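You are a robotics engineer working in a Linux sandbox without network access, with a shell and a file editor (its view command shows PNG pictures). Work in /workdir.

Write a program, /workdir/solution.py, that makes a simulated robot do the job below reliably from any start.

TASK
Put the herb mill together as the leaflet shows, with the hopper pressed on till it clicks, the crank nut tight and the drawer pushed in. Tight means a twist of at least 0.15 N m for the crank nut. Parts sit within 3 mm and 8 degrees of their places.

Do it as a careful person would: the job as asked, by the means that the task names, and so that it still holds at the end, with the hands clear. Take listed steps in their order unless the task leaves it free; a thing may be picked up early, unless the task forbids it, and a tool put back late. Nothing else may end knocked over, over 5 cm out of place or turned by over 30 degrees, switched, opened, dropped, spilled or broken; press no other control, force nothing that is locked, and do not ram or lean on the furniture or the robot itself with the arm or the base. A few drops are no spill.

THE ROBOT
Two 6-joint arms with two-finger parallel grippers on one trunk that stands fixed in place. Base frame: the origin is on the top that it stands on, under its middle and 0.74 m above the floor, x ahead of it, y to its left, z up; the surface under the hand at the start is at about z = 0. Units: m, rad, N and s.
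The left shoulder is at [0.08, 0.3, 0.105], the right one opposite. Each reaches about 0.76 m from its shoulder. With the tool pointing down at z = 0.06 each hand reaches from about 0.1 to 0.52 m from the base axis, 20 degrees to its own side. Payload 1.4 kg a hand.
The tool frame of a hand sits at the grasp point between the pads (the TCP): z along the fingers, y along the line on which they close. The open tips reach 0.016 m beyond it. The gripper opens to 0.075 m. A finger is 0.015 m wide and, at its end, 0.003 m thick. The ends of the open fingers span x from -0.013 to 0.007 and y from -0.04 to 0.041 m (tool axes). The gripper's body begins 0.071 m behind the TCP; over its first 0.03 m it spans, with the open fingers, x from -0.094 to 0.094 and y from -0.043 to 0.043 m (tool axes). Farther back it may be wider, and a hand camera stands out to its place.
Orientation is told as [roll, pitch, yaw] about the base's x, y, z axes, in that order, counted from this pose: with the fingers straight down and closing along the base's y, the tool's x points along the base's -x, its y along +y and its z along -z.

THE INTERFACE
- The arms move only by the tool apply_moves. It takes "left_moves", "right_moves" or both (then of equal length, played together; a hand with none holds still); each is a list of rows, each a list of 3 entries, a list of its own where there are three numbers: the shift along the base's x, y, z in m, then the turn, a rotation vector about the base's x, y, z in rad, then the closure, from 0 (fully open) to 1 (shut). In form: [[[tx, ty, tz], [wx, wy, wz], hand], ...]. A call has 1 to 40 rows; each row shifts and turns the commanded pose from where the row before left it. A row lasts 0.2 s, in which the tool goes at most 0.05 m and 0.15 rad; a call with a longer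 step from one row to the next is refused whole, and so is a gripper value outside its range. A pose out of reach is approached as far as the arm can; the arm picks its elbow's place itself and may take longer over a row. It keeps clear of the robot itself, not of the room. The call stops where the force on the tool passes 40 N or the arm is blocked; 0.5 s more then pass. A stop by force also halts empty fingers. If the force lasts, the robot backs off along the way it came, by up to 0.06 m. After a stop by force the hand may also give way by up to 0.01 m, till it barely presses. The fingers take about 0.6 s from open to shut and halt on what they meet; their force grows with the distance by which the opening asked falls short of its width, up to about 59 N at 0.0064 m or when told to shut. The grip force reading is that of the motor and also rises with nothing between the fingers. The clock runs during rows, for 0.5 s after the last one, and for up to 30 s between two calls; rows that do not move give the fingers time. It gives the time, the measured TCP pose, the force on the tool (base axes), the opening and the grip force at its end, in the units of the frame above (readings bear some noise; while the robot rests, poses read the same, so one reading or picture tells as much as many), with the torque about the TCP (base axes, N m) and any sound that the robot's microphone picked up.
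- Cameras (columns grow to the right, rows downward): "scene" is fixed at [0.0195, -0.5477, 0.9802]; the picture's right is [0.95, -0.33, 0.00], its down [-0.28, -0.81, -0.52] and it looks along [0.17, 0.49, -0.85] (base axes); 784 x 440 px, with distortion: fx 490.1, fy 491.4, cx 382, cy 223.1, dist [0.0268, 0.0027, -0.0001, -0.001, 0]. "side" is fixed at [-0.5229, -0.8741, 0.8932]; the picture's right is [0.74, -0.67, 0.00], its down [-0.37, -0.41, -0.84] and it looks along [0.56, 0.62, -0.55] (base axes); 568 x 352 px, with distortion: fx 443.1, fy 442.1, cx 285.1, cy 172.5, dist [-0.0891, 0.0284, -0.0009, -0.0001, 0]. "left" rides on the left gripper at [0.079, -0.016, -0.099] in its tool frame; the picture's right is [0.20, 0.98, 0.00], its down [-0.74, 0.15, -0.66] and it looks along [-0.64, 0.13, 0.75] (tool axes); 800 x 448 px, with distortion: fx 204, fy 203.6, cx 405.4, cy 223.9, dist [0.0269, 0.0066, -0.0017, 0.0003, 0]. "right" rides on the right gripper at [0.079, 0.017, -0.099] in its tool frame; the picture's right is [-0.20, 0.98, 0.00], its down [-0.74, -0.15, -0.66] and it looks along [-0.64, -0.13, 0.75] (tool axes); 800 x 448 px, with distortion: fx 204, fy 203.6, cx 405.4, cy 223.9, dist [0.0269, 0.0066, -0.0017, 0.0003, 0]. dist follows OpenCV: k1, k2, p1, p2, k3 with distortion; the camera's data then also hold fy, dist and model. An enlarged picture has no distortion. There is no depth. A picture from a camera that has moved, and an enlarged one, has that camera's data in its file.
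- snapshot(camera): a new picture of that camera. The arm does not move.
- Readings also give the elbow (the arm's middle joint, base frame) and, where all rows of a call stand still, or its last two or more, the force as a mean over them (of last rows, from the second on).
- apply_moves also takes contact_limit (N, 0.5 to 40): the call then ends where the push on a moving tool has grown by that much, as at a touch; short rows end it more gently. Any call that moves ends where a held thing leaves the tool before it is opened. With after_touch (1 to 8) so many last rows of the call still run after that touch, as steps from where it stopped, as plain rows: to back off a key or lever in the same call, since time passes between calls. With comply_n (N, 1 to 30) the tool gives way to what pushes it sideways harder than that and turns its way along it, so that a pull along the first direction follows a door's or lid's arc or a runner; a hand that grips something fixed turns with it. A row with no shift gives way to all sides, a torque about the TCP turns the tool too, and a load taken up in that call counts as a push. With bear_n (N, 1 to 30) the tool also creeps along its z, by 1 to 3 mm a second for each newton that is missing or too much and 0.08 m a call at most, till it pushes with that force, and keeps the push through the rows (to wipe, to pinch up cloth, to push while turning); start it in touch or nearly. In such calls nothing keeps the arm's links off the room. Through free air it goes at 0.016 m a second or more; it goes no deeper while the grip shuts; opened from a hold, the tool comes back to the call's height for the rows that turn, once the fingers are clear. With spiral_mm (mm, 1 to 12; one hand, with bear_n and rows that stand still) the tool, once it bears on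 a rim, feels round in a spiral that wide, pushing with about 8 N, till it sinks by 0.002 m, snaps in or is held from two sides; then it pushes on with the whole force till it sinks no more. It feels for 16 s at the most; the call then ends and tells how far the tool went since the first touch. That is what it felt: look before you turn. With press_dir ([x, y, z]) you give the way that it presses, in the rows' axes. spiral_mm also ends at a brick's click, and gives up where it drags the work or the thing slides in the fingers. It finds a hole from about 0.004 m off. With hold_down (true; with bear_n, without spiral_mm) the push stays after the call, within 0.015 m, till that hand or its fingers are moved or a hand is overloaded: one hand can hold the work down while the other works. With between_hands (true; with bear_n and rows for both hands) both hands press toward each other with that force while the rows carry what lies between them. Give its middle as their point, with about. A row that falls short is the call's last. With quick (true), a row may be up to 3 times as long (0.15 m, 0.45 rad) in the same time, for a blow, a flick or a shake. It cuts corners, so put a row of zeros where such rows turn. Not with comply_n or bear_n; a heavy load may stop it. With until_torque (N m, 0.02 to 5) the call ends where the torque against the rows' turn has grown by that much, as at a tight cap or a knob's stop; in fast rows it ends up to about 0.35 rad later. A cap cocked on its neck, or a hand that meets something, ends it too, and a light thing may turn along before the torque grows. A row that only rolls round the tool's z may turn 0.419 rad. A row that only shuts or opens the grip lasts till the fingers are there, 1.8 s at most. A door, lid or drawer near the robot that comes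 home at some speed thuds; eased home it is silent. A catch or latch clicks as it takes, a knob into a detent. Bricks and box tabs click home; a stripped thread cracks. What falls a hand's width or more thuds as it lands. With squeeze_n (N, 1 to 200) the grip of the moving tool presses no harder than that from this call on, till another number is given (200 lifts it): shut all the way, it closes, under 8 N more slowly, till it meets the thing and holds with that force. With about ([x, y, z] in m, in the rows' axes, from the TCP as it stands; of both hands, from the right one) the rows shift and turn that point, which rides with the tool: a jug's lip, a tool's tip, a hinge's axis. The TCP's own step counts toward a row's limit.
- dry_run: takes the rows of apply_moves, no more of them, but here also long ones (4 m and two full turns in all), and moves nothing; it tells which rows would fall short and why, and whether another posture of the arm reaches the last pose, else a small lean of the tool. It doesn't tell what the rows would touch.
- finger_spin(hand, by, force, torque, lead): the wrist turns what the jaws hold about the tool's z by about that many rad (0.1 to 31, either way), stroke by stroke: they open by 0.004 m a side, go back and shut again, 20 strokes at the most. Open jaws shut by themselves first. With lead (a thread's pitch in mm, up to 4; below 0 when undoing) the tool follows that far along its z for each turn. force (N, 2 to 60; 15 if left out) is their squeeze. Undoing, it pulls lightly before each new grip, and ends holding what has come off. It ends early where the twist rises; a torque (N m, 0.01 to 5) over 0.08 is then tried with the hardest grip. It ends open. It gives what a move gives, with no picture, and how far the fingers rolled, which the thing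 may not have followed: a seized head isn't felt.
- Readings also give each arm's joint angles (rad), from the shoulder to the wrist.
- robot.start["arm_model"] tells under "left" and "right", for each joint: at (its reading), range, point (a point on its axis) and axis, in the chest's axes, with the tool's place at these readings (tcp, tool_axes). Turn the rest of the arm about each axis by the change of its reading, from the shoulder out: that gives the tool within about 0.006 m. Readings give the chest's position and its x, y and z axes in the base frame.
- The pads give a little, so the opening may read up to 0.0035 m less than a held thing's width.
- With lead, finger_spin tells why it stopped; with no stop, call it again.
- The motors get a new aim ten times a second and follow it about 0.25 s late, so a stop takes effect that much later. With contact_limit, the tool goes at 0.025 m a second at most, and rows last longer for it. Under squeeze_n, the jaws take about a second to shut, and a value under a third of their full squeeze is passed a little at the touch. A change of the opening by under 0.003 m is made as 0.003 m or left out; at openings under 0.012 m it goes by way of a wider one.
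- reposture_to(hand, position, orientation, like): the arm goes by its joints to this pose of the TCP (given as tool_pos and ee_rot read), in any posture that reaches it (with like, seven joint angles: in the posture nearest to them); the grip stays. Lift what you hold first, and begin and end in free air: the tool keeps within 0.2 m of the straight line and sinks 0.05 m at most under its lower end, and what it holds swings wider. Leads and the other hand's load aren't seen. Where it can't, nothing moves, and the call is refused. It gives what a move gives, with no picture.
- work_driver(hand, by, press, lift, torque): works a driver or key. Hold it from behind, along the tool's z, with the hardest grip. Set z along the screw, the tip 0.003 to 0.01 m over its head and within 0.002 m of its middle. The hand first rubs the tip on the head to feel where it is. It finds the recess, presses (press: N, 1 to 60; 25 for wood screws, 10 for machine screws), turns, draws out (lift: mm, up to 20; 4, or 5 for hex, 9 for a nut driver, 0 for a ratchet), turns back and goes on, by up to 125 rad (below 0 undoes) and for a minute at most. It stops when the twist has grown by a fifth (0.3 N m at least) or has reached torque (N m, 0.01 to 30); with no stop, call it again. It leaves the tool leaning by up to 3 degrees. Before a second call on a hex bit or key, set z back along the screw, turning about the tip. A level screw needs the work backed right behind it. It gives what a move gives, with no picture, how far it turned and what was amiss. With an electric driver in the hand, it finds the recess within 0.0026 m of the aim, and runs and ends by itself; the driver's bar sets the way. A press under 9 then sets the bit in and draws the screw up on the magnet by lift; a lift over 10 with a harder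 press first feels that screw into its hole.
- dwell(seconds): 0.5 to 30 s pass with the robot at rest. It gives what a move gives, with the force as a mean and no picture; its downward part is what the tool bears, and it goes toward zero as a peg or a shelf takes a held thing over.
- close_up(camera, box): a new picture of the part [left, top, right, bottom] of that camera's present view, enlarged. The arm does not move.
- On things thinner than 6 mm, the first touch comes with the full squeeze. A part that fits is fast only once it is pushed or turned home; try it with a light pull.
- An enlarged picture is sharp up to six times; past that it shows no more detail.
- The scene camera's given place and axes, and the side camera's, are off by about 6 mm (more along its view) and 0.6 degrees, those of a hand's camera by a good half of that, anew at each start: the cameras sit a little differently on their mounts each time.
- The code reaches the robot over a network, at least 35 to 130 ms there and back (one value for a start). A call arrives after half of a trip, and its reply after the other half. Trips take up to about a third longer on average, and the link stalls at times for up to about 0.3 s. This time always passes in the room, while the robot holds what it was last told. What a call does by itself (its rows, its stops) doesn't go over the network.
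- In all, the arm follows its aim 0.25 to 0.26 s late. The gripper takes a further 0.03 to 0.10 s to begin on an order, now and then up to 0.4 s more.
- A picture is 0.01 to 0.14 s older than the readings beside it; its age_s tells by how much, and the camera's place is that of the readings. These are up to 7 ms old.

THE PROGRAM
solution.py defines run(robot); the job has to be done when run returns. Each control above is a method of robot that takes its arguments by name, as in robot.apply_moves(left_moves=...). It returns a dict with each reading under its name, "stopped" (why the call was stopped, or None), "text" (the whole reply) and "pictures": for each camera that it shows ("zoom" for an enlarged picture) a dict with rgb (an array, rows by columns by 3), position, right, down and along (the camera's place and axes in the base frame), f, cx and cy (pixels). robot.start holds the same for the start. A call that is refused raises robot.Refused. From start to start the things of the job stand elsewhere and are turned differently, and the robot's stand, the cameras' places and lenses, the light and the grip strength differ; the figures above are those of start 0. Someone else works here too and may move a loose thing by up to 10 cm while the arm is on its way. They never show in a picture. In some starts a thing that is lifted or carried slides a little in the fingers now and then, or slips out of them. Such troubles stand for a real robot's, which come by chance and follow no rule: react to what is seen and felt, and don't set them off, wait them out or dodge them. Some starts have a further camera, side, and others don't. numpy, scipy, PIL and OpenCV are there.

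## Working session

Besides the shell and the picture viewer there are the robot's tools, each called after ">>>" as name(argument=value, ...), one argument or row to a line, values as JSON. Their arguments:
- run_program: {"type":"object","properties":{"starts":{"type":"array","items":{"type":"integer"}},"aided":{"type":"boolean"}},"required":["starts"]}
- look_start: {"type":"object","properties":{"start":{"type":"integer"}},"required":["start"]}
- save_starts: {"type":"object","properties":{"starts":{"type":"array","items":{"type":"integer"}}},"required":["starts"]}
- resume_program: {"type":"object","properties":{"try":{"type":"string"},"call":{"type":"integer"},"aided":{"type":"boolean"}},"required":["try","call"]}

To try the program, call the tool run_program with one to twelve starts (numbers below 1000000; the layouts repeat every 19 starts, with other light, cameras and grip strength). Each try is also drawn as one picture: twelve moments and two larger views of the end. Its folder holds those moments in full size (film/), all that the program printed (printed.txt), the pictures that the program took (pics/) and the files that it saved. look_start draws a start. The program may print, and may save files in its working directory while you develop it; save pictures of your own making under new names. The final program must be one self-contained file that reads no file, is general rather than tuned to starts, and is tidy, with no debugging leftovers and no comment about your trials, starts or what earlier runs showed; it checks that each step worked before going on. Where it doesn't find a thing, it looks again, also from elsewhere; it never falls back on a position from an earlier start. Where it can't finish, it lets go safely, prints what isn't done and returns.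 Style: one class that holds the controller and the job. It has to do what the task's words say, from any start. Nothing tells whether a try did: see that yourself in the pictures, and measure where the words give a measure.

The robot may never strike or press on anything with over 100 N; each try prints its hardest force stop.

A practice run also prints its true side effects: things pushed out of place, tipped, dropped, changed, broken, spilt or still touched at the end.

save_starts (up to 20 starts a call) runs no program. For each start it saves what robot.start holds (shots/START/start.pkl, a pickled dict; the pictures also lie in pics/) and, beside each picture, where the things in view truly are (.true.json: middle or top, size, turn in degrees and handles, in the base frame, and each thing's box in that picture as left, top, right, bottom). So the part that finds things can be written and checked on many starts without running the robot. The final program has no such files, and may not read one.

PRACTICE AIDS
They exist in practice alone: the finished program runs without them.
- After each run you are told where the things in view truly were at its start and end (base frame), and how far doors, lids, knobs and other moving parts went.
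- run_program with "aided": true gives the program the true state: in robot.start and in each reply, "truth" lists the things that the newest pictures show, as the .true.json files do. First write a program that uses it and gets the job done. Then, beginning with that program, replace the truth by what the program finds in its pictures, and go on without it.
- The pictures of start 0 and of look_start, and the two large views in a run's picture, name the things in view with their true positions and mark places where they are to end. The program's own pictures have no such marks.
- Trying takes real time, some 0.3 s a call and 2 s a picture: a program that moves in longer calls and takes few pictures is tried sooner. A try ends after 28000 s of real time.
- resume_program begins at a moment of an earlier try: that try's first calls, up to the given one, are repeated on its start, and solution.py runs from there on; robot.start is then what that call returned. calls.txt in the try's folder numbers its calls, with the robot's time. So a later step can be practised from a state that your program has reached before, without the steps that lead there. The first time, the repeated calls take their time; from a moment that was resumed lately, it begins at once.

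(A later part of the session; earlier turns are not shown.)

```bash
cd /workdir && cat src/i_handling.py
```

```text
    # ------------------------------------------------------------ choosing grips

    def rate_paths(self, side, paths, obstacles, gap, margin=.02):
        """Rates paths of tool poses, stacked along the first axis, by the room in the joints and round the arm.

        The last pose of a path is where the arm travels to and from, so it should have a margin.
        """
        joints = self.joints_for(side, np.array(paths))
        strain = joints[0] ** 2 @ [0, 0, 0, 0, .15, .05] + .4 * (1 + paths[0][..., Z, Z])
        rating = np.clip((joint_room(joints).min(0) - .03) / .25, 0, 1) / (1 + strain)
        room = np.ones(rating.shape)
        for k, step in enumerate(joints):
            if (good := rating * room > 0).any():
                clearance = self.clearance(side, step[good], obstacles, gap, margin=margin * (k == len(joints) - 1))
                room[good] = np.clip(clearance, 0, room[good])
        return rating * room

    def reach_ratings(self, side, name, tools):
        """Rates tool poses for taking a part up or setting it down."""
        return self.rate_paths(side, [tools, shift(LIFT * UP) @ tools, tools @ APPROACH],
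                               self.obstacles(name), PARTS[name].width + OPENING)

    def pick_ratings(self, side, name, pose, holds, skew=0.):
        """For each of the grips on a part at a pose, its rating and the tool's pose, which may be turned askew."""
        part = PARTS[name]
        tools = pose @ part.likes[:, None] @ holds
        tools = swivelled(tools, moved(tools, PAD * UP), skew)
        rating = self.reach_ratings(side, name, tools)
        good = rating > 0
        rating[good] *= self.rate_paths(side, [tools[good], tools[good] @ APPROACH], [(pose, part.shape)],
                                        part.width + OPENING, 0) > .05
        return best_of(rating, tools)

    def seats(self, name):
        """The poses in the base's frame in which a part is rightly seated."""
        if name != "crank":
            return PARTS[name].seat @ PARTS[name].likes
        shank = heading(inverse(self.pose("base")) @ self.pose("spindle"))
        return PARTS[name].seat @ turn(Z, shank + np.arange(4) * PI / 2)

    def seat_ratings(self, side, name, holds, base=None, obstacles=None):
        """For each of the grips, the rating of seating a part with it, and the tool's pose in the seat."""
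        part, base = PARTS[name], self.pose("base") if base is None else base
        tools, last, hover = (base @ shift(part.way * height) @ self.seats(name)[:, None] @ holds
                              for height in (0, max(.002, part.release), part.gates[0][0] + HOVER))
        return best_of(self.rate_paths(side, [last, hover, last @ APPROACH], obstacles or self.obstacles(name),
                                       part.width + OPENING / 2), tools)

    def free_spots(self, name):
        """Level places for a part, those first that are roomy and well within the hands' reach."""
        x, y = every(np.arange(-.24, .12, .02), np.arange(-.44, .45, .02))
        around = moved(turn(Z, np.arange(16) * PI / 8), [PARTS[name].size + .012, 0, 0])
        heights = ground_height(np.c_[x, y, 0 * x] + around[:, None])
        spots = moved(self.pose("bench"), np.c_[x, y, heights[0]][np.ptp(heights, axis=0) == 0])
        others = self.obstacles(name, "bench") + [(self.pose("bench"), SURROUNDINGS)]
        room = np.min([distance_to(shape, moved(inverse(pose), spots)) for pose, shape in others], 0) - PARTS[name].size
        reaches = cdist(spots, [foot[:3, 3] for foot in FEET.values()])
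        rating = np.minimum(room, .09) - 3 * ((reaches.min(1) - .32) ** 2 + np.maximum(0, reaches.max(1) - .42) ** 2)
        rating[room < .025] = -np.inf
        while rating.max() > -np.inf:
            yield (spot := spots[rating.argmax()])
            rating[norm(spots - spot, axis=1) < .09] = -np.inf

    def layings(self, name, spot):
        """The ways to lay a part on a spot: each pose that it comes to rest in, with those to let it go in."""
        part = PARTS[name]
        for rest in part.rests:
            drops = np.array([grounded(part.shape, turn(Y, lean) @ rest) for lean in {0, part.leeway, -part.leeway}])
            for frame in shift(spot) @ turn(Z, np.arange(12) * PI / 6):
                yield frame @ rest, frame @ drops

    def plan(self, name, skew):
        """The hand and the tool's pose to pick a part with, and where to lay it down if it can't go straight on.

        Where no single laying lets it be seated afterwards, one that turns it more upright will do.
        """
        part, pose = PARTS[name], self.pose(name)
        picks = {side: self.pick_ratings(side, name, pose, part.grips, skew) for side in SIDES}
        if not any(ratings.any() for ratings, _ in picks.values()):
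            return None
        seating = {side: self.seat_ratings(side, name, part.grips)[0] for side in SIDES}
        best = (0, None, None, None)

        def offer(side, ratings, tools, goal):
            return max(best, (ratings.max(), side, tools[ratings.argmax()], goal), key=lambda choice: choice[0])

        for side in SIDES:
            best = offer(side, picks[side][0] * seating[side], picks[side][1], None)
        for spot in islice(self.free_spots(name), 8):
            if best[0] > FAIR_RATING * (1 if best[3] is None else .3):
                break
            for rest, drops in self.layings(name, spot):
                onward = max([.02 * (rest[Z, Z] - pose[Z, Z] - .5)]
                             + [(self.pick_ratings(side, name, rest, part.grips[ratings > 0])[0] * ratings[ratings > 0]).max()
                                for side, ratings in seating.items() if ratings.any()])
                for side, (ratings, tools) in picks.items():
                    for drop in drops if ratings.any() and .5 * onward > best[0] else ():
                        laying = self.pick_ratings(side, name, drop, part.grips[ratings > 0])[0]
                        best = offer(side, .5 * onward * laying * ratings[ratings > 0], tools[ratings > 0], [(rest, [drop])])
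        return best[1:] if best[0] > POOR_RATING else None

    # ------------------------------------------------------------ picking and letting go

    def pick(self, side, name, tool, skew):
        """Takes a part with the tool at about that pose, and lifts it. A skew grip swivels it into line."""
        self.reach_to(side, name, inverse(self.pose(name)) @ tool, PARTS[name].width + OPENING)
        self.fingers(side, 0)
        pose = swivelled(self.pose(name), moved(self.pose(side), PAD * UP), skew)
        self.put(name, pose, spread(*[.001] * 3, *[.03] * 3) * (1 + 10 * abs(skew)), side)
        if not self.withdraw(side, name):
            self.line(side, shift(LIFT * UP) @ self.pose(side), pace=.4)
        self.check_hold(side, name)

    def withdraw(self, side, name):
        """If a held part is in the mill, takes it out the way it goes in."""
        if not self.in_mill(name):
            return False
        part = PARTS[name]
        out = self.pose("base")[:3, :3] @ part.way * (part.gates[0][0] + HOVER - self.height(name))
        self.line(side, shift(out) @ self.pose(side), pace=.3, free=False)
        return True

    def may_have_slid(self, side, name, amount):
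        """Adds the doubt that a held part has slid along the pads or turned between them."""
        axes = np.kron(np.eye(2), self.pose(side)[:3, :3])
        carry = lever(self.pose(name)[:3, 3] - moved(self.pose(side), PAD * UP)) @ axes
        self.loosen(name, carry @ spread(1, .1, 1, 6, 20, 8) @ carry.T * amount ** 2)

    def find_held(self, side, name):
        """Finds a held part anew in the fingers; returns whether it is well in them."""
        gap = self.things[side].gap
        for amount in (.004, .012) if gap > EMPTY_GAP else ():
            self.may_have_slid(side, name, amount)
            if self.look(side, name, least=GOOD_MERIT)[0]:
                return np.abs(gap - PARTS[name].widths + .0005).min() < .0025
        return False

    def check_hold(self, side, name):
        if not self.find_held(side, name):
            raise Setback(f"the {name} isn't well in the hand")

    def let_go(self, side, name, parent=None):
        """Opens a hand a little and draws it back from the part."""
        self.fingers(side, PARTS[name].width + OPENING / 2)
        self.put(name, self.pose(name), spread(.001, .001, .002, .04, .04, .02), parent)
        self.line(side, self.pose(side) @ APPROACH, pace=.4)

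    def lay_down(self, side, name, layings):
        """Sets a held part on the bench in the best of the ways, and finds it again where it should come to rest."""
        rests, drops = map(np.array, zip(*[(rest, drop) for rest, drops in layings for drop in drops]))
        drops, grip = drops @ PARTS[name].likes[:, None], inverse(self.things[name].pose)
        ratings, drops = best_of(self.reach_ratings(side, name, drops @ grip), drops)
        if not ratings.any():
            raise Setback(f"the {name} can't be laid down with this grip")
        rest, drop = rests[ratings.argmax()], drops[ratings.argmax()]
        self.travel(side, self.joints_for(side, shift(LIFT * UP) @ drop @ grip))
        self.find_held(side, name)
        for height in (.006, -.003):
            self.line(side, shift(height * UP) @ drop @ inverse(self.things[name].pose), pace=.3, free=False)
        self.let_go(side, name)
        self.suppose(name, rest, .1)
        self.confirm(name)

    # ------------------------------------------------------------ seating

    def over_seat(self, name, seat, height, guide="base"):
        """The pose of a part at a height over its seat, centred on the axis of the guiding part."""
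        pose = self.pose("base") @ shift(height * PARTS[name].way) @ seat
        if guide == "base":
            return pose
        if name == "crank":
            pose = pose @ turn(Z, wrapped(heading(self.pose(guide)) - heading(pose), PI / 2))
        bore = HUB_HEIGHT * UP * (name == "hopper")
        aside = moved(inverse(self.pose(guide)) @ pose, bore) * [1, 1, 0]
        return shift(-self.pose(guide)[:3, :3] @ aside) @ pose

    def watch(self, side, name, seat, height, guide):
        """Looks with both hands at a held part and its guide; returns how far it is aside of its way, and its height."""
        points = np.vstack([moved(pose, PARTS[name].hull)
                            for pose in (self.pose(name), self.over_seat(name, seat, max(0, height - HOVER)))])
        if guide == "spindle":
            points = np.vstack([points, moved(self.pose(guide), np.outer([.09, .113], UP))])
        names = [guide, "ring", name] if name == "spindle" else [guide, name]
        if max(self.look(eye, *names, points=points)[-1] for eye in (side, OTHER[side])) < LEAST_MERIT:
            self.check_hold(side, name)
        way = self.pose("base")[:3, :3] @ PARTS[name].way
        miss = twist_between(self.over_seat(name, seat, height, guide), self.pose(name))
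        return norm(np.cross(miss[:3], way)) + .02 * norm(miss[3:]), height + miss[:3] @ way

    def steer(self, side, name, seat, height, guide, detour=None):
        """Moves a held part to a height over its seat, maybe by way of shifts aside, and watches it there."""
        free = min(height, self.height(name)) > PARTS[name].gates[0][0] + .001
        tool = self.over_seat(name, seat, height, guide) @ inverse(self.things[name].pose)
        if detour is None:
            self.line(side, tool, pace=.3, free=free)
        else:
            self.drive(side, self.joints_for(side, shift(detour @ self.pose("base")[:3, :3].T) @ tool), free=False)
        self.may_have_slid(side, name, .0003 if free else .0008)
        if "spindle" in self.fitted and not free:
            lean = .004 if "bush" in self.fitted else .02
            self.loosen("spindle", spread(.0002, .0002, .0001, lean, lean, .03 if name == "crank" else .0001))
        return self.watch(side, name, seat, height, guide)

    def height(self, name):
        """How far a part is from its seat, along its way in."""
        return (inverse(self.pose("base")) @ self.pose(name) - PARTS[name].seat)[:3, 3] @ PARTS[name].way

    def in_mill(self, name):
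        """Whether a part is in its seat or on the last stretch to it."""
        part, height = PARTS[name], self.height(name)
        aside = norm(self.over_seat(name, part.seat, height)[:3, 3] - self.pose(name)[:3, 3])
        return aside < .015 and -.015 < height < part.gates[0][0] + HOVER

    def bring(self, side, name):
        """Carries a held part to just before its seat, with the other hand's camera on it; returns the seat."""
        part, grip = PARTS[name], inverse(self.things[name].pose)
        rating, tools = self.seat_ratings(side, name, grip[None])
        if not rating[0]:
            raise Setback(f"the {name} can't be seated with this grip")
        seat = inverse(self.pose("base")) @ tools[0] @ inverse(grip)
        poses = np.array([self.over_seat(name, seat, height) for height in (part.gates[0][0] + HOVER, 0)])
        path = self.joints_for(side, poses @ grip)
        self.make_room(side, path)
        self.travel(side, self.joints_for(side, shift(.01 * UP) @ poses[0] @ grip))
        self.check_hold(side, name)
        self.face(OTHER[side], moved(poses, part.hull).reshape(-1, 3), [name, *self.fitted], distance=.17, elevation=.45,
                  across=self.pose(side + " camera")[:3, 3], beside=np.vstack([self.things[side].joints, path]))
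        if not any(self.look(eye, "base")[0] for eye in (OTHER[side], side)):
            raise Setback("the base isn't where it was")
        self.watch(side, name, seat, part.gates[0][0] + HOVER, part.gates[0][1])
        return seat

    def check_lugs(self):
        """Reads anew, with both hands, which way the ring's lugs point: it may have turned in the fingers."""
        views = [view for eye in SIDES if self.measure(view := self.framed(eye, "ring"), "ring")]
        ratings = sum(self.key_support(view, "ring") for view in views)
        if np.max(ratings) > LEAST_SUPPORT:
            self.turn_to_key("ring", ratings)

    def pass_gate(self, side, name, seat, gate, guide, play):
        """Lines a held part up before a narrow and takes it through, feeling for the way where it catches."""
        way = PARTS[name].way
        angles = np.arange(1, 25)[:, None] * PI / 4
        circling = np.sin(angles / 6) * (np.cos(angles) * [1, 0, 0] + np.sin(angles) * np.cross(way, [1, 0, 0]))
        level = gate + .003
        for radius in (.002, .003, .004):
            if name == "ring":
                self.check_lugs()
            for _ in range(4):
                aside, height = self.steer(side, name, seat, level, guide)
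                if aside < play:
                    break
                if abs(height - level) > .0015:
                    level = max(level, height) + .002
            for depth, detour in ((.006, None), (.007, radius * circling)):
                if (height := self.steer(side, name, seat, gate - depth, guide, detour)[1]) < gate - .002:
                    return
            level = max(gate, height) + .005
        raise Setback(f"the {name} won't go in")

    def reach_to(self, side, name, grip, gap, back=APPROACH):
        """Brings a hand from behind to a pose in a part's frame, looking at the part on the way."""
        self.make_room(side, self.joints_for(side, self.pose(name) @ grip @ np.array([np.eye(4), back])))
        self.fingers(side, gap)
        self.travel(side, self.joints_for(side, self.pose(name) @ grip @ back))
        for share, within in ((.4, .005), (.07, .003), (0, .0015)):
            if not self.look(side, name)[0]:
                if name not in self.fitted:
                    self.forget(name)
                raise Setback(f"the {name} isn't where it was")
            self.settle(side, self.pose(name) @ grip @ shift(share * back[:3, 3]), within)

    def press_hopper(self):
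        """Presses on the hopper's hub, or on the lid over it, with the fingertips astride the spindle, till it clicks."""
        name, back, choices = "lid" if "lid" in self.fitted else "hopper", APPROACH @ APPROACH, []
        presses, gap = PRESSES[name]
        tools = (self.pose(name) @ PARTS[name].likes[:, None] @ presses).reshape(-1, 4, 4)
        for side in SIDES:
            ratings = self.rate_paths(side, [tools, tools @ APPROACH, tools @ back], self.obstacles(), gap)
            for tool, rating in zip(tools[ratings > 0], ratings[ratings > 0]):
                joints = self.joints_for(side, tool)
                beyond = effort(joints, -PRESS_FORCES[-1] * UP)
                choices.append((rating * (joint_room(joints + beyond) > 0) / norm(beyond), side, tool))
        if not choices:
            raise Setback("no hand can press the hopper")
        _, side, tool = max(choices, key=lambda choice: choice[0])
        self.reach_to(side, name, inverse(self.pose(name)) @ tool, gap, back)
        hand, tool = self.things[side], self.pose(side)
        for force in PRESS_FORCES:
            if self.aim_at(side, hand.aim + effort(hand.joints, -force * UP), hand.aim)["stopped"] or self.clicked:
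                break
        self.line(side, shift(.003 * UP) @ tool, pace=.3, free=False)
        self.line(side, tool @ back)
        if not self.clicked:
            raise Setback("the hopper doesn't click")

    def read_shank(self):
        """Finds the heading of the spindle's square shank, from two sides."""
        top, ratings, across = moved(self.pose("spindle"), np.outer([.085, .1, .113], UP)), 0, None
        for side in SIDES:
            if self.face(side, top, ["spindle"], distance=.12, elevation=.6, across=across):
                self.look(side, "lid")
                if self.measure(view := self.enlarged(side, top, .006), "spindle"):
                    ratings, across = ratings + self.key_support(view, "spindle"), view.pose[:3, 3]
        if np.max(ratings) < LEAST_SUPPORT:
            raise Setback("the spindle's shank doesn't show")
        self.turn_to_key("spindle", ratings)
        self.things["spindle"].shape = spindle_shape(.0007)

    def insert(self, side, name):
        """Takes a held part through its gates to its seat, and lets it go."""
        part, seat = PARTS[name], self.bring(side, name)
        for gate in part.gates:
            self.pass_gate(side, name, seat, *gate)
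        self.steer(side, name, seat, part.release, part.gates[-1][1])
        self.let_go(side, name, "base")
        for eye in SIDES:
            self.look(eye, "base", name)
        if self.height(name) > part.slack:
            self.confirm(name)

    def rate_drawer_pushes(self, side, base, obstacles, height):
        """The best rating, and that tool pose in the drawer's frame, for pushing it home from so far out."""
        part = PARTS["drawer"]
        home, out, before = (base @ shift(part.way * distance) @ part.seat for distance in (0, height, height + .01))
        paths = [home @ DRAWER_PUSHES, before @ DRAWER_PUSHES, before @ DRAWER_PUSHES @ APPROACH]
        ratings = self.rate_paths(side, paths, obstacles, 0) * self.rate_paths(side, paths[1:], [(out, part.shape)], 0, 0) ** .3
        return ratings.max(), DRAWER_PUSHES[ratings.argmax()]

    def push_drawer(self):
        """Pushes the drawer home by its knob, with the fingers shut."""
        part = PARTS["drawer"]
        height = self.height("drawer")
        choices = {side: self.rate_drawer_pushes(side, self.pose("base"), self.obstacles("drawer"), height) for side in SIDES}
        side = max(SIDES, key=lambda side: choices[side][0])
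        rating, push = choices[side]
        if not rating:
            raise Setback("no hand can push the drawer")
        self.reach_to(side, "drawer", shift(.01 * part.way) @ push, 0)
        for beyond in (.004, .008, .012):
            self.line(side, self.over_seat("drawer", part.seat, -beyond) @ push, pace=.3, free=False)
            self.line(side, self.over_seat("drawer", part.seat, .012) @ push, pace=.3, free=False)
            self.put("drawer", self.over_seat("drawer", part.seat, 0), spread(*[.003] * 3, *[.02] * 3), "base")
            if all(self.look(side, "base", "drawer")) and self.height("drawer") < .0015:
                break
        else:
            raise Setback("the drawer doesn't go home")
        self.line(side, self.pose(side) @ APPROACH)
```

```bash
cd /workdir && cat lg.sh; cat dev_tail.py | head -150; cat build.py; ls exp; cat exp/full.py
```

```text
#!/bin/bash
# lg.sh RUN_K [regex to keep] [from] [to]
d=runs/${1%_*}_start${1#*_}; awk -v a=${3:-0} -v b=${4:-99999} '$1>=a && $1<=b' $d/log.txt | grep -E "${2:-.}" | sed "s/{.pace.: 0\.[0-9]*}//; s/{.pace.: 0\.[0-9]*, /{/; s/  */ /g; s/\[ /[/g; s/ \]/]/g" | cut -c1-${W:-190}


# ================================================================ DEV
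import os, pickle, time, json, glob
np.set_printoptions(precision=1, suppress=True, linewidth=200)
START = int(os.getcwd().split('start')[-1].split('_')[0]) if 'start' in os.getcwd() else 0

class Proxy:
    def __init__(s, robot): s._r, s.n, s.t, s.start, s.Refused, s.truth = robot, 0, 0, robot.start, robot.Refused, {}
    def __getattr__(s, k):
        def f(**a):
            s.n += 1; r = getattr(s._r, k)(**a); s.t = r.get('t', s.t); s.last = r if 'left_ft_force' in r else getattr(s, 'last', None)
            for t in (r.get('truth') or []): s.truth[t['name']] = t
            extra = [l for l in r['text'].split('\n') if not l.startswith(('t:', 'left_', 'right_', 'chest', 'taken', 'stops so')) and 'joints allow' not in l and 'of its own' not in l and l.strip()]
            if extra and k not in ('snapshot', 'close_up'): LOG(s, 'REPLY', extra)
            return r
        return f

def LOG(robot, *a):
    with open('log.txt', 'a') as f: print('%4d %6.1f' % (robot.n, robot.t), *a, file=f)

class Dev(MillBuilder):
    def __init__(s, robot, resume=None):
        robot = Proxy(robot); s.moves = []; s.k = 0
        os.makedirs('ov', exist_ok=True)
        if resume:
            s.__dict__.update(pickle.load(open(resume, 'rb'))); s.robot = robot; s.postures = looking_postures(np.random.default_rng(0))
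            for h in SIDES: s.things[h].__dict__.setdefault('droop', np.zeros(6)); s.things[h].__dict__.setdefault('lag', LAG); s.things[h].adrift = True
            s.__dict__.setdefault('clicked', 'bush' in s.fitted); robot.n = int(resume.split('_')[-1][:-4])
            for n, t in s.things.items():
                if n in PARTS and t.shape and n != "spindle": t.shape = PARTS[n].shape
        else: super().__init__(robot)
    def log(s, *a): LOG(s.robot, *a)
    def checkpoint(s, tag):
        for v in s.lenses.values(): v.layers = {}
        pickle.dump({k: v for k, v in s.__dict__.items() if k not in ('robot', 'postures', 'moves') and not callable(v)}, open(f'ck_{tag}_{s.robot.n}.pkl', 'wb'))
    def try_match(s, view, name):
        eye = view.eye; prior = s.pose(name); cov = s.against(name, eye + ' camera')[1]; fit = super().try_match(view, name)
        quiet = getattr(s, 'quiet', None)
        if quiet is not None: quiet.append((support(fit), '%s%+.0f' % (name, prior[2, 2]), merit(fit)))
        if fit is None: s.log('  match', eye, name, None); return fit
        if quiet is None: s.log('  match', eye, name, 'score %.2f sur %.0f n %d' % (fit.score, fit.surprise, len(fit.marks.points)), 'd', twist_between(prior, fit.pose) * 1000, 'sd', np.sqrt(np.diag(cov)) * 1000, 'px/mm %.1f' % (fit.marks.scale / 1000))
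        view.__dict__.setdefault('drawn', []).append((pixels(view, moved(fit.pose, fit.marks.points)), fit.score, name, support(fit)))
        im = view.rgb[..., ::-1].copy(); best = {}
        for d in view.drawn:
            if d[2] not in best or d[3] > best[d[2]][3]: best[d[2]] = d
        if quiet is not None: best = {0: max(best.values(), key=lambda d: d[3])}
        for uv, sc, _, _ in best.values():
            for u in uv: cv2.circle(im, tuple(int(round(a * 16)) for a in np.clip(u, -99, 9999)), 16, (255, 255, 0) if sc > .3 else (255, 0, 255), -1, cv2.LINE_AA, 4)
        view.__dict__.setdefault('n', s.robot.n)
        if quiet is None and getattr(s, 'keep', None) and name in s.keep: pickle.dump((Record(**{**vars(view), 'layers': {}, 'image': None}), fit.pose, s.cover(view.pose[:3, 3], moved(fit.pose, s.things[name].shape.points), [name])), open('fit_%s_%04d.pkl' % (name, view.n), 'wb'))
        cv2.putText(im, '%d %s ' % (view.n, eye[0]) + ' '.join('%s %.2f' % (d[2], d[1]) for d in best.values()), (4, 28), 0, 1, (0, 255, 255), 2)
        cv2.imwrite('ov/%04d.jpg' % view.n, im)
        return fit
    def drive(s, side, path, *a, **k):
        h = s.things[side]; before = (h.reading.copy(), h.aim.copy(), h.sense.copy()); goal = s.tools_at(side, path[-1]); p0 = s.pose(side)
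        try: return super().drive(side, path, *a, **k)
        finally:
            s.moves.append((side, *before, h.reading.copy(), h.aim.copy(), h.sense.copy(), path[-1] - h.joints, dict(k)))
            s.log('drive', side, 'by', (goal - p0)[:3, 3] * 1000, 'to', goal[:3, 3] * 1000, 'err', twist_between(goal, s.pose(side)) * 1000, 'dq', (h.joints - path[-1]) * 1000, 'F', np.array(s.robot.last[side + '_ft_force']), 'Mz', s.robot.last[side + '_moment'][2], k or '')
    def reset_aim(s, side):
        super().reset_aim(side); s.log('RESET', side, s.things[side].adrift)
    def aim_at(s, side, *aims):
        h = s.things[side]; p0 = s.pose(side); d = aims[0] - h.aim; r = super().aim_at(side, *aims)
        s.log('AIM', side, d * 1000, 'tilt %.0f' % np.degrees(np.arccos(-p0[2, 2])), 'moved', twist_between(p0, s.pose(side)) * 1000, 'F', np.array(r[side + '_ft_force'])); return r
    def watch(s, side, name, seat, height, guide):
        r = super().watch(side, name, seat, height, guide)
        s.log('WATCH', name, 'h %.1f -> %.1f aside %.1f' % (height * 1000, r[1] * 1000, r[0] * 1000), rel(s, name, s.over_seat(name, seat, height, guide), guide), 'gap %.1f' % (s.things[side].gap * 1000), spin(s) if 'spindle' in s.fitted else ''); return r
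    def plan(s, name, skew):
        t0 = time.process_time(); r = super().plan(name, skew)
        s.log('PLAN', name, 'skew', skew, 'err', s.err(name), r and (r[0], 'tilt %.0f' % np.degrees(np.arccos(-r[1][2, 2])), r[2] and (r[2][0][0][:3, 3] * 1000, 'z%.1f' % r[2][0][0][2, 2])), '%.0fs' % (time.process_time() - t0)); return r
    def step(s, what, *a):
        s.log('STEP', what, *a); s.checkpoint(what + ''.join(a))
        try: r = getattr(super(), what)(*a)
        except Exception as e:
            import traceback; s.log('SETBACK', what, *a, repr(e), [f.name for f in traceback.extract_tb(e.__traceback__)][1:]); raise
        s.log('END', what, *a, *(('h %.1f' % (s.height(a[0]) * 1000), s.err(a[0]), s.robot.truth.get(NAME[a[0]], {}).get('centre')) if a else ())); return r
    def fit(s, name): return s.step('fit', name)
    def press_hopper(s): return s.step('press_hopper')
    def tighten_nut(s): return s.step('tighten_nut')
    def push_drawer(s): return s.step('push_drawer')
    def set_up_base(s): return s.step('set_up_base')
    def face(s, side, *a, **k):
        r = super().face(side, *a, **k)
        if not r: s.log('NOFACE', side)
        return r
    def fingers(s, side, gap, **k):
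        r = super().fingers(side, gap, **k); s.log('fingers', side, '%.1f -> %.1f' % (gap * 1000, r * 1000), 'N', s.robot.last[side + '_finger_force']); return r
    def turn_to_key(s, name, ratings):
        s.log('KEY', name, ratings.round() if name == 'base' else 'best %.0f at %d of %d, median %.0f' % (ratings.max(), ratings.argmax(), len(ratings), np.median(ratings))); return super().turn_to_key(name, ratings)
    def free_hand(s, side): s.log('FREE', side, s.held_by(side), 'gap %.1f' % (s.things[side].gap * 1000)); return super().free_hand(side)
    def find_held(s, side, name):
        r = super().find_held(side, name); s.log('HELD', name, r, 'gap %.1f' % (s.things[side].gap * 1000), s.err(name)); return r
    def turn_nut(s, side, stroke, *a, **k):
        r = super().turn_nut(side, stroke, *a, **k); s.log('NUT', len(stroke), k, r, 'h %.1f' % (s.height('nut') * 1000), s.robot.truth.get(NAME['nut'], {}).get('centre')); return r
    def finish(s): pickle.dump(s.moves, open('moves.pkl', 'wb')); s.log('END cpu', time.process_time(), 'rss', __import__('resource').getrusage(0).ru_maxrss // 1024)
    def err(s, name):
        t = s.robot.truth.get(NAME[name])
        if not t or name not in s.known_things(): return '?'
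        P = s.pose(name); e = (moved(P, PARTS[name].middle) - t['centre']) * 1000
        return '%s tilt %.0f/%s yaw %.0f/%s' % (e, np.degrees(np.arccos(np.clip(P[2, 2], -1, 1))), t.get('tilt'), np.degrees(heading(P)), t.get('yaw'))
    def identify(s, place, names):
        s.quiet = []; r = super().identify(place, names); q, s.quiet = s.quiet, None
        s.log('IDENT', names, place * 1000, '->', r, s.err(r) if r else '', ' '.join('%s:%.0f/%.2f' % (n, u, m) for u, n, m in sorted([max(e for e in q[:-1] if e[1] == k) for k in {e[1] for e in q[:-1]}], reverse=True)[:3] + q[-1:]))
        return r
NAME={'base':'mill base','ring':'ring burr','spindle':'burr spindle','hopper':'mill hopper','bush':'bearing bush','lid':'hopper lid','crank':'mill crank','nut':'crank nut','drawer':'mill drawer'}
def rel(b, name, target, other='base'):
    R = b.pose('base')[:3, :3]; t = twist_between(target, b.pose(name)); sd = np.sqrt(np.diag(b.against(name, other)[1]))
    return 'off %s sd %s' % (t * 1000, sd * 1000)
def spin(b): return 'tip %s yaw %.0f'%(moved(inverse(b.pose('base'))@b.pose('spindle'),(0,0,.113))*1000,np.degrees(heading(b.pose('spindle'))))
def search_all(b):
    b.get_bearings()
    x,y=every(np.arange(-.22,.34,.06),np.arange(-.48,.49,.06)); keep=(x<.17)|(np.abs(y)>.2)
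    b.search(moved(b.pose('bench'),np.c_[x,y,0*x][keep]),8)
    for s in SIDES: b.rest(s)
    b.checkpoint('found')
def resume(robot, tag):
    t = robot.start['t']
    if t < 1: return Dev(robot)
    return Dev(robot, sorted(glob.glob(f'/workdir/runs/*_start{START}/ck_{tag}_*.pkl'))[-1])
import sys,glob
src=''.join(open(f).read() for f in sorted(glob.glob('/workdir/src/*.py')))
if len(sys.argv)>1:
    src+=open('/workdir/dev_tail.py').read()+'\n'+open(sys.argv[1]).read()
open('/workdir/solution.py','w').write(src); compile(src,'solution.py','exec'); print(len(src.split('\n')),'lines')
drawer.py
e1.py
e2.py
e3.py
e4.py
full.py
pop.py
r3.py
r5.py
seat.py
def run(robot):
    b = Dev(robot)
    try: b.build()
    finally: b.finish()
```

```bash
cd /workdir && grep -n "SETB" runs/045_start*/log.txt | cut -c1-200; cat exp/pop.py
```

```text
runs/045_start61/log.txt:88:  87  174.1 SETBACK fit ring Setback("the base isn't where it was") ['fit', 'insert', 'bring']
runs/045_start61/log.txt:620: 374  478.3 SETBACK fit bush Setback("the bush isn't well in the hand") ['fit', 'insert', 'pass_gate', 'steer', 'watch', 'watch', 'check_hold']
runs/045_start61/log.txt:1272: 768 1046.3 SETBACK tighten_nut Setback("the left arm doesn't get there") ['tighten_nut', 'rest', 'drive', 'drive']
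runs/045_start62/log.txt:371: 240  345.0 SETBACK fit bush Setback("the bush isn't well in the hand") ['fit', 'pick', 'check_hold']
runs/045_start62/log.txt:408: 270  421.1 SETBACK fit bush Setback('the right arm was stopped in row 12 (right hand): the held thing left the tool; the commanded pose is now the measured one') ['fit', 
runs/045_start64/log.txt:1037: 615  896.1 SETBACK tighten_nut Setback("the nut isn't where it was") ['tighten_nut', 'wind_crank', 'turn_nut', 'turn_nut']
runs/045_start66/log.txt:1026: 566  658.8 SETBACK tighten_nut Setback("the fingers missed the crank's knob") ['tighten_nut']
runs/045_start66/log.txt:1328: 757 1086.8 SETBACK fit drawer Setback("the right arm doesn't get there") ['fit', 'lay_down', 'confirm', 'face', 'face', 'take_vantage', 'drive', 'drive']
runs/045_start69/log.txt:364: 238  344.9 SETBACK fit bush Setback('the right arm was stopped in row 6 (right hand): the held thing left the tool; the commanded pose is now the measured one') ['fit', '
runs/045_start70/log.txt:1092: 675  937.6 SETBACK tighten_nut Setback("the crank doesn't show") ['tighten_nut', 'wind_crank', 'find_crank']
def run(robot):
    b = resume(robot, 'tighten_nut')
    def grab():
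        side, stroke, angle, hold = b.plan_tightening(); b.rest(OTHER[side])
        b.reach_to(side, "nut", inverse(b.pose("nut")) @ b.upright("nut") @ stroke[len(stroke)//2], PARTS['nut'].width + OPENING)
        b.fingers(side, 0); return side
    def mend(side):
        b.log('POPPED', b.robot.truth[NAME['hopper']]); b.fingers(side, .045); b.line(side, b.pose(side) @ APPROACH)
        b.find_crank(side); b.press_hopper(); b.look(side, 'lid'); b.log('MENDED', b.robot.truth[NAME['hopper']]['centre'])
    tests = [('F', np.r_[1,0,0,0,0,0], (4,6,8,10,12,15)), ('M', np.r_[0,0,0,1,0,0], (.3,.5,.7,1,1.3)), ('F', np.r_[0,1,0,0,0,0], (4,6,8,10,12,15)), ('M', np.r_[0,0,0,0,1,0], (.3,.5,.7,1,1.3))]
    side = None
    try:
        for tag, w, sizes in tests:
            side = side or grab(); h = b.things[side]
            for f in [s * x for x in sizes for s in (1, -1)]:
                a0 = h.aim; d = joint_twists(arm_frames(h.joints)).T @ (w * f) / STIFFNESS
                b.log('TEST', tag, w, f); b.aim_at(side, a0 + d); b.aim_at(side, a0)
                if not b.clicked: mend(side); side = None; break
    finally: b.finish()
```

```bash
cd /workdir && W=230 ./lg.sh 045_61 'drive|fingers|RESET|REPLY|SETB|AIM' 752 775; echo; W=230 ./lg.sh 045_66 'drive|fingers|RESET|REPLY|SETB|AIM' 735 760
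```

```text
 753 1025.4 fingers right 0.0 -> 25.2 N 52.1
 754 1026.7 REPLY ['stopped in row 4 (right hand): the torque grew by the amount asked; the commanded pose is now the measured one']
 754 1026.7 drive right by [-9.2 10.9 -0.9] to [335.4 -14.1 164.1] err [7.6 -10.3 1.2 -0.5 -4.6 2005.4] dq [-630.9 -52.5 75.8 -106.1 -1982.3 -2193.3] F [-3.8 1.3 0.5] Mz -0.19 {'free': False, 'until_torque': 0.3}
 755 1027.9 fingers right 43.9 -> 44.1 N 0.1
 756 1028.6 RESET right False
 757 1030.2 drive right by [4.3 1.8 1.7] to [345. -23.6 166.1] err [1.1 3.5 2.5 4.4 -2.5 -0.9] dq [6.4 2.9 -10.4 -9.7 -0.5 15.1] F [-6. -0.9 -1.6] Mz -0.04 
 759 1031.3 drive right by [-3.5 -3.8 -2.8] to [344.3 -23.6 166.2] err [2. 1.5 2.1 6. -6.1 3.2] dq [0.3 6.1 -13.5 2.5 -3.5 -3.7] F [2.9 2.4 1.8] Mz 0.02 
 760 1032.3 drive right by [-2. -1.5 -2.1] to [344.3 -23.6 166.2] err [0.1 0. -0. -8.8 21.3 -11.3] dq [0.2 7.1 -10.6 8.1 2.1 21.7] F [4.9 0.7 2.5] Mz 0.01 
 761 1033.5 fingers right 0.0 -> 25.2 N 52.0
 762 1035.2 REPLY ['stopped in row 4 (right hand): the torque grew by the amount asked; the commanded pose is now the measured one']
 762 1035.2 drive right by [-6.5 1.5 -2.] to [337.5 -22.3 164.2] err [3.3 -0.9 1.8 -4.8 -13.3 769.5] dq [-228.9 323.3 -411.1 579.4 -752.6 -836.5] F [-3. -0.4 -0.8] Mz 0.03 {'free': False, 'until_torque': 0.4}
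 763 1036.4 fingers right 43.9 -> 44.1 N 0.0
 764 1037.2 RESET right False
 765 1038.4 drive right by [4.5 0.7 0.8] to [344.3 -23.6 166.2] err [0.1 2. 0. 2.4 0.7 -2.4] dq [4.2 -1. 3.4 -14.5 -0.4 13.7] F [-4.4 0.2 -2.9] Mz -0.04 
 766 1039.5 fingers left 39.5 -> 39.3 N 0.1
 767 1041.7 drive left by [2.5 31.9 24.1] to [415.8 49.4 200.4] err [1.4 -3.6 8.6 -35.1 -33.3 -26.5] dq [2. -4.5 -11.5 -5.6 29.4 29.] F [-0.6 -1.5 -3.] Mz 0.06 
 768 1046.3 drive left by [-158. 254.8 48.1] to [259.1 300.6 257.1] err [-1. -6. 8.2 29.3 -24.1 -21.3] dq [-71.1 -5.3 -25.7 8.4 -53.8 -21.2] F [0.5 -0.6 3.1] Mz -0.03 
 768 1046.3 SETBACK tighten_nut Setback("the left arm doesn't get there") ['tighten_nut', 'rest', 'drive', 'drive']
 769 1047.5 fingers right 53.1 -> 53.1 N 0.0
 770 1049.5 drive right by [9.4 -33.4 19.8] to [353.2 -55.5 186.6] err [-1.8 0.3 0. 2.2 -5.7 7.] dq [2.2 -5.4 6.9 0.5 -0.7 -9.4] F [-5.2 0.6 -2.3] Mz -0.02 {'free': False}
 771 1050.5 drive right by [-0. -0. 10.] to [351.4 -55.3 196.7] err [-1.3 -0.6 -2.1 0.5 3.7 0.1] dq [-0.8 -4. 14. -5.5 -1.8 -1.4] F [-5.3 0.6 -3.2] Mz -0.03 
 772 1055.7 drive right by [-99.9 -241.7 60.2] to [250.2 -297.6 254.8] err [3.4 0.8 3.3 0.1 -10.7 -9.6] dq [10.5 8.1 -13.2 -5.4 12.2 16.] F [1.2 0.8 2.5] Mz 0.06 
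 773 1060.3 drive right by [67.9 223.8 -78.4] to [321.5 -73. 179.7] err [-4.2 -0.7 0.5 -2.1 11.2 13.4] dq [2.1 -2.7 -1.7 17.6 -8.7 -9.4] F [-3.4 -3.4 -3.2] Mz -0.05 
 775 1065.3 drive right by [-6.4 127.9 63.6] to [311. 54.9 244.8] err [2. 0.8 0.8 -1.3 1.9 -5.4] dq [-2.2 13.1 -22.2 11.8 1. 3.1] F [-0.1 -1.9 -0.7] Mz 0.04 

 735 1034.9 drive left by [-31.5 -14.2 20.1] to [324.9 140.3 186.4] err [-1.6 0.8 -0.1 -0.6 -1.8 -0.8] dq [-3.8 -6.4 6.3 2.5 -2. -4.6] F [-0.7 5. -3.1] Mz -0.07 
 736 1036.5 fingers left 26.0 -> 25.7 N 0.0
 737 1041.3 drive left by [-70.9 260.7 -107.5] to [252.1 401.9 78.5] err [0.8 4.1 -0.4 29. -6.9 -4.] dq [-2.6 -9.3 7.4 -19.6 -20.7 3.9] F [-3.3 -0.7 -1.6] Mz 0.04 
 739 1043.5 drive left by [-2.4 -0.7 -23.2] to [252.6 405. 55.] err [-3.6 3.6 -3. 11.5 10.9 0.7] dq [10. 1.5 10.3 -9.9 -14.7 10.9] F [0.3 -1.4 2.1] Mz 0.07 
 740 1044.6 drive left by [3.6 -3.6 3.] to [252.6 405. 55.] err [-2. -0.2 -1.2 0.1 15.3 5.3] dq [-1.9 6.7 -0.6 7.4 -8.8 -6.5] F [-2.5 -0.3 -1.9] Mz -0.05 
 742 1046.3 drive left by [0.5 1.9 -12.1] to [252.9 406.6 42.1] err [-1. 1. -2.1 -1.4 4.7 5.6] dq [5.1 6. 3.8 -5.1 -1.5 -0.3] F [1.4 -0.6 3.5] Mz 0.09 
 744 1047.9 fingers left 0.0 -> 3.2 N 59.7
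 745 1050.0 drive left by [-0. -0. 30.] to [251.9 407.3 68.7] err [-1.4 -0.6 0.4 -3.4 6.1 -2.2] dq [0.5 0.7 -1.9 8. -0.2 2.7] F [0.1 -1.8 -2.8] Mz 0.06 
 749 1071.3 drive left by [-13. -476.4 0.8] to [238.1 -70. 70.] err [-2.2 2.5 -0.6 7. 11.7 3.7] dq [0.8 -1.6 4.8 7.5 7.8 -3.3] F [-2.6 6.3 -3.2] Mz -0.06 
 751 1073.8 drive left by [2.2 -2.9 -23.7] to [238.1 -70. 45.8] err [-0.9 0.2 -3.6 2.3 2.3 0.5] dq [-1.4 3. 9.6 -9.9 1.1 -2.] F [0.4 -0.5 1.4] Mz 0.03 {'free': False}
 752 1074.9 drive left by [0.9 -0.2 -5.4] to [238.1 -70. 36.8] err [-0.8 0.5 1.9 2.8 1.1 -2.4] dq [-1.4 -1.7 -4.8 9.6 -0. 1.] F [0.7 0.1 3.9] Mz 0.04 {'free': False}
 753 1076.5 fingers left 17.0 -> 17.2 N 0.0
 754 1079.0 drive left by [2.6 4.1 39.7] to [240.4 -65.1 78.9] err [1.9 0.4 3.2 -3.9 -7.3 0.5] dq [2.7 -5.1 -4.6 3.5 -5. 2.4] F [-0.4 -0.2 -3.5] Mz 0.04 
 755 1081.9 drive right by [47.9 44.5 -81.5] to [288.3 -254.2 181.4] err [-8.1 -1. 4.4 12.5 -10.7 -5.9] dq [-14.9 -36. 14.3 14.6 -14.1 -7.2] F [1.1 1.8 1.8] Mz -0.07 
 757 1086.8 drive right by [241.7 72.2 22.6] to [521.7 -183.2 208.2] err [-4.2 2.9 -8.1 -49.1 -4.2 -41.7] dq [22.8 -72.6 128.5 -88.4 65.3 55.2] F [-7.7 0. -2.6] Mz 0.02 
 757 1086.8 SETBACK fit drawer Setback("the right arm doesn't get there") ['fit', 'lay_down', 'confirm', 'face', 'face', 'take_vantage', 'drive', 'drive']
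 758 1089.5 drive left by [-0. 0. 110.] to [242.9 -64.9 193.8] err [1.8 2. -1. -3.7 -2.9 8.9] dq [5.3 -12.7 24. -16.1 -2.2 -3.3] F [2.4 -6.8 4.1] Mz -0.05 
 759 1094.6 drive left by [14.4 363.4 64.7] to [259.1 300.5 257.5] err [-1.3 1. 0.6 -1.4 0.9 0.] dq [9.2 -1.7 -3.1 5.7 6.6 6.5] F [1.8 0. 2.4] Mz -0.09 
 760 1095.4 RESET right False
```

```bash
cd /workdir && W=230 ./lg.sh 045_61 'drive left|fingers left|RESET left|SETB|AIM|REPLY.*left' 590 800 | tail -22; echo; W=230 ./lg.sh 045_66 'drive right|fingers right|RESET right|SETB|AIM|REPLY.*right' 540 770; grep -n "def rows_between" -A16 src/a_geometry.py; grep -n "def effort" -B2 -A8 src/*.py
```

```text
 622 725.4 drive left by [-144. 170.2 61.1] to [259.1 300.6 257.] err [1.5 -1.2 -0.3 1.3 -1.3 -7.5] dq [-7. 2.7 1.1 -5.2 -0.6 1.1] F [1.3 -1. 2.2] Mz 0.02 
 637 747.5 fingers left 39.5 -> 39.6 N 0.0
 638 752.1 drive left by [151.8 -243.9 -61.2] to [411.5 57. 194.] err [2.2 -0.7 0.9 5.4 -11.7 3.] dq [-3.1 0.9 -6. -6.6 -10.8 -3.6] F [-5.7 2.1 -2.7] Mz 0.04 
 640 754.3 drive left by [-1.2 -19.4 -15.6] to [410.8 37.1 179.6] err [0.2 1.2 -1. -1.1 4.4 0.1] dq [3.9 2. 1.3 3.1 4. 3.8] F [-1.2 1.5 0.5] Mz -0.06 
 642 755.6 drive left by [-0.1 -12.1 -7.4] to [410.1 26.6 171.6] err [-0.5 -1.2 1.3 -5.3 3.2 -1.3] dq [-1. 1.1 -4. 1. 5.7 -3.5] F [0.7 0.7 1.6] Mz -0.08 
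 644 756.8 drive left by [0.9 -1.1 -3.6] to [410. 24.3 169.8] err [0.7 -1.1 -0.1 -4.2 -4.9 1.1] dq [-1.3 -2.2 6.1 -13.3 0.4 -4.3] F [1.7 0.6 1.8] Mz -0.04 
 645 757.8 drive left by [-0.7 1.1 0.1] to [410. 24.3 169.8] err [1.1 -0.7 0.2 2.1 -2.7 2.4] dq [-1.6 2.4 -4.7 -1.8 -4.5 -3.5] F [-3.9 1.7 -1.2] Mz -0.03 
 646 758.9 fingers left 0.0 -> 20.4 N 52.5
 766 1039.5 fingers left 39.5 -> 39.3 N 0.1
 767 1041.7 drive left by [2.5 31.9 24.1] to [415.8 49.4 200.4] err [1.4 -3.6 8.6 -35.1 -33.3 -26.5] dq [2. -4.5 -11.5 -5.6 29.4 29.] F [-0.6 -1.5 -3.] Mz 0.06 
 768 1046.3 drive left by [-158. 254.8 48.1] to [259.1 300.6 257.1] err [-1. -6. 8.2 29.3 -24.1 -21.3] dq [-71.1 -5.3 -25.7 8.4 -53.8 -21.2] F [0.5 -0.6 3.1] Mz -0.03 
 768 1046.3 SETBACK tighten_nut Setback("the left arm doesn't get there") ['tighten_nut', 'rest', 'drive', 'drive']
 778 1071.1 fingers left 43.9 -> 44.4 N 0.1
 779 1072.1 RESET left False
 780 1076.0 drive left by [42.6 -311.9 -77.2] to [299.7 -15.9 186.4] err [0.6 3.2 0.8 10.5 -3.4 12.6] dq [1.1 3.6 -7.8 22.2 -11.6 -11.3] F [0.9 -4. 2.5] Mz 0.02 
 782 1078.2 drive left by [19.6 -2.6 -14.3] to [320.6 -15.2 174.2] err [1.3 1.8 0.7 -3.8 -2.2 9.9] dq [4. -1.9 0.4 3.1 -3.7 -7.4] F [-1.3 -1.4 1.9] Mz 0.06 
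 784 1079.5 drive left by [9.4 -2. -7.6] to [331.6 -15. 167.2] err [-0.1 1.5 -0.5 -1.3 0.8 2.9] dq [1.6 -3.9 5.8 -0.5 0.3 -2.9] F [-1.6 -0.6 2.1] Mz 0.12 
 786 1080.6 drive left by [2.3 -1.4 -1.3] to [333.9 -14.9 165.6] err [0. -0.3 -0.6 -3.1 -2. 3.] dq [-1. 0.7 2.6 -3.4 -2.8 -4.6] F [-1.6 -1.1 1.9] Mz 0.05 
 789 1083.7 fingers left 0.0 -> 25.8 N 52.5
 790 1089.3 drive left by [6.7 7.9 -1.1] to [340.6 -7.6 163.8] err [0.4 0.1 0.3 -4.4 -5.9 1.7] dq [0.7 -3.9 6.9 -11. -0.8 -1.] F [-3.9 1.1 -2.3] Mz 0.11 {'free': False}
 791 1090.8 fingers left 43.9 -> 43.8 N 0.1
 792 1094.6 drive left by [-6.7 -7.4 1.3] to [333.9 -15.3 165.9] err [-0.6 2.2 -3.4 15.9 7.6 -10.] dq [2.5 -2.8 12.2 -4.5 7.4 16.4] F [-1.2 5.8 -2.5] Mz -0.08 

 554 642.9 fingers right 39.5 -> 39.9 N 0.0
 555 647.6 drive right by [183.4 385.7 -66.7] to [434.8 85.9 189.2] err [0.9 -0.1 -1.6 -5.6 0.7 -1.6] dq [0.1 6.8 -8.7 7. 4.4 -1.9] F [-5.9 -4.8 -2.4] Mz -0.08 
 557 649.9 drive right by [-2.4 19.1 -11.3] to [431.9 106.5 176.9] err [-0.4 -0.3 -3.3 -7.8 7.4 2.6] dq [0.2 9.4 -8.7 13.9 -0. -5.2] F [-0.8 -1.9 1.6] Mz 0.07 
 559 651.6 drive right by [-2.3 10.7 -2.5] to [430.2 117.9 170.3] err [-1.9 -0.3 4.2 3.1 -0.1 2.9] dq [0.8 -6.4 -4.2 8.6 -3.2 0.] F [3.4 1.1 0.6] Mz 0.09 
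 560 652.8 drive right by [1.9 0.3 -4.2] to [430.2 117.9 170.3] err [-0. 0.8 1.8 4.7 -4.5 2.5] dq [0.7 -1.1 -2.2 -2.2 -2. -1.1] F [0.1 -1.3 2.2] Mz 0.06 
 562 654.1 drive right by [-0.9 0.8 -3.1] to [429.8 120.2 168.9] err [0.7 -0.4 2.8 6.4 -6.5 1.] dq [-2.1 -4.4 0.4 -3.2 -2.8 -2.4] F [1. -0.3 2.2] Mz 0.07 
 563 655.1 drive right by [-0.7 0.4 -2.8] to [429.8 120.2 168.9] err [-0.2 -0.7 -5.5 -9.9 9.6 0.5] dq [-0.3 8.3 0.9 6.9 1. -3.2] F [-0.6 -0.7 0.2] Mz 0.08 
 564 656.4 drive right by [0.2 0.7 5.5] to [429.8 120.2 168.9] err [-0.4 -0.9 -5.3 -10.9 11.3 -1.2] dq [-0.3 7. 2.1 7.2 1.9 -1.] F [4.7 2.5 0.7] Mz 0.06 
 565 657.6 drive right by [0.4 0.9 5.3] to [429.8 120.2 168.9] err [2.3 1.9 4.3 13.7 -13.1 -2.7] dq [-0.3 -3.7 -0.8 -19. -0.6 6.3] F [3.6 1.6 0.1] Mz -0.04 
 566 658.8 fingers right 0.0 -> 0.0 N 46.4
 566 658.8 SETBACK tighten_nut Setback("the fingers missed the crank's knob") ['tighten_nut']
 569 663.5 fingers right 9.0 -> 10.0 N 0.0
 570 665.8 drive right by [5.2 -34.6 19.4] to [435.3 89.5 195.2] err [-2.5 2.3 -2.6 -4.9 9.4 2.8] dq [6.4 3.9 1.2 0.8 1.1 5.9] F [-1.2 0.2 -4.] Mz -0.09 {'free': False}
 572 673.4 drive right by [-180.5 -389.8 64.] to [252.6 -298.2 257.7] err [0.1 -0.2 -0.6 -1.8 -5.8 -5.2] dq [3.6 -6.3 8.2 -7.6 6.8 5.9] F [1.1 1.9 1.8] Mz 0.05 
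 586 692.8 fingers right 39.5 -> 39.9 N 0.1
 587 697.4 drive right by [182.4 382.8 -66.] to [434.1 83.4 189.5] err [2.4 -1.1 3.6 3.5 -10.5 -0.5] dq [-4.1 2.8 -17.1 9.3 0.1 -7.2] F [-7.2 -4.3 -3.9] Mz -0.08 
 589 699.7 drive right by [-4.4 20.1 -16.5] to [431.6 103.9 177.1] err [-1. -1.1 -0.7 -2.6 4.4 -1.] dq [-0.7 -4.4 8.1 0.8 -0.1 0.8] F [-0.9 -1.9 0.8] Mz 0.06 
 591 701.3 drive right by [-1.2 12. -5.1] to [430.1 115.2 170.5] err [-2.8 -0.4 -5.4 -8.8 14.6 1.1] dq [2.4 -0.7 16.7 -1.3 -0.6 2.9] F [-3.4 -2.8 -0.5] Mz 0.08 
 592 702.3 drive right by [2.8 0.4 5.4] to [430.1 115.2 170.5] err [-0. 1.4 -0.7 -0.9 2.5 -1.] dq [2.2 4.7 -5.3 -0.3 1.5 4.4] F [-5.9 -2.8 -2.4] Mz 0.04 
 594 703.8 fingers right 0.0 -> 20.4 N 60.4
 719 994.0 fingers right 39.5 -> 39.9 N 0.1
 720 996.2 drive right by [4.6 -34.8 19.2] to [435.8 85.8 193.8] err [-10.5 4.8 2.2 17.6 65.1 5.1] dq [7.6 -4.5 13.3 -9.9 -38.1 56.6] F [-0.9 1.1 -1.8] Mz -0.07 
 721 1001.1 drive right by [-172.6 -388.8 61.7] to [252.6 -298.2 257.7] err [-10.4 1.2 9.4 26.8 -29.9 -10.] dq [-19.9 -37. -19.4 26.7 -27. 9.] F [1. 0.9 1.7] Mz 0.1 
 755 1081.9 drive right by [47.9 44.5 -81.5] to [288.3 -254.2 181.4] err [-8.1 -1. 4.4 12.5 -10.7 -5.9] dq [-14.9 -36. 14.3 14.6 -14.1 -7.2] F [1.1 1.8 1.8] Mz -0.07 
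 757 1086.8 drive right by [241.7 72.2 22.6] to [521.7 -183.2 208.2] err [-4.2 2.9 -8.1 -49.1 -4.2 -41.7] dq [22.8 -72.6 128.5 -88.4 65.3 55.2] F [-7.7 0. -2.6] Mz 0.02 
 757 1086.8 SETBACK fit drawer Setback("the right arm doesn't get there") ['fit', 'lay_down', 'confirm', 'face', 'face', 'take_vantage', 'drive', 'drive']
 760 1095.4 RESET right False
 761 1099.9 drive right by [-265.7 -119.1 57.1] to [252.4 -298.4 257.7] err [8.9 -3.6 -4.2 -37.2 19.4 12.4] dq [10.4 36. -1.3 -15.5 28.1 -24.] F [1.2 1.4 2.4] Mz -0.01 
193:def rows_between(a, b, pace):
194-    """Twists that take the tool from joints a to joints b, each within that share of a row's limits."""
195-    def steps(count):
196-        poses = arm_frames(np.linspace(a, b, count + 1))[-1]
197-        return twist_between(poses[:-1], poses[1:])
198-
199-    rough = steps(6)
200-    longest = max(norm(rough[:, :3], axis=1).max() / .05, norm(rough[:, 3:], axis=1).max() / .15)
201-    return steps(int(6 * longest / pace) + 1)
src/a_geometry.py-177-
src/a_geometry.py-178-
src/a_geometry.py:179:def effort(joints, force):
src/a_geometry.py-180-    """How far beyond its joints an arm has to aim to press with a force, without turning the hand."""
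src/a_geometry.py-181-    return joint_twists(arm_frames(joints))[:3].T @ force / STIFFNESS
src/a_geometry.py-182-
src/a_geometry.py-183-
src/a_geometry.py-184-def overhang(joints):
src/a_geometry.py-185-    """How far the hand hangs out beyond each joint, about its mean; the links sag in proportion."""
src/a_geometry.py-186-    pitch = np.cumsum(joints[..., 1:4], -1)
src/a_geometry.py-187-    links = np.sin(pitch) * [UPPER_ARM, FOREARM, .15] - [.08, .22, .04]
```

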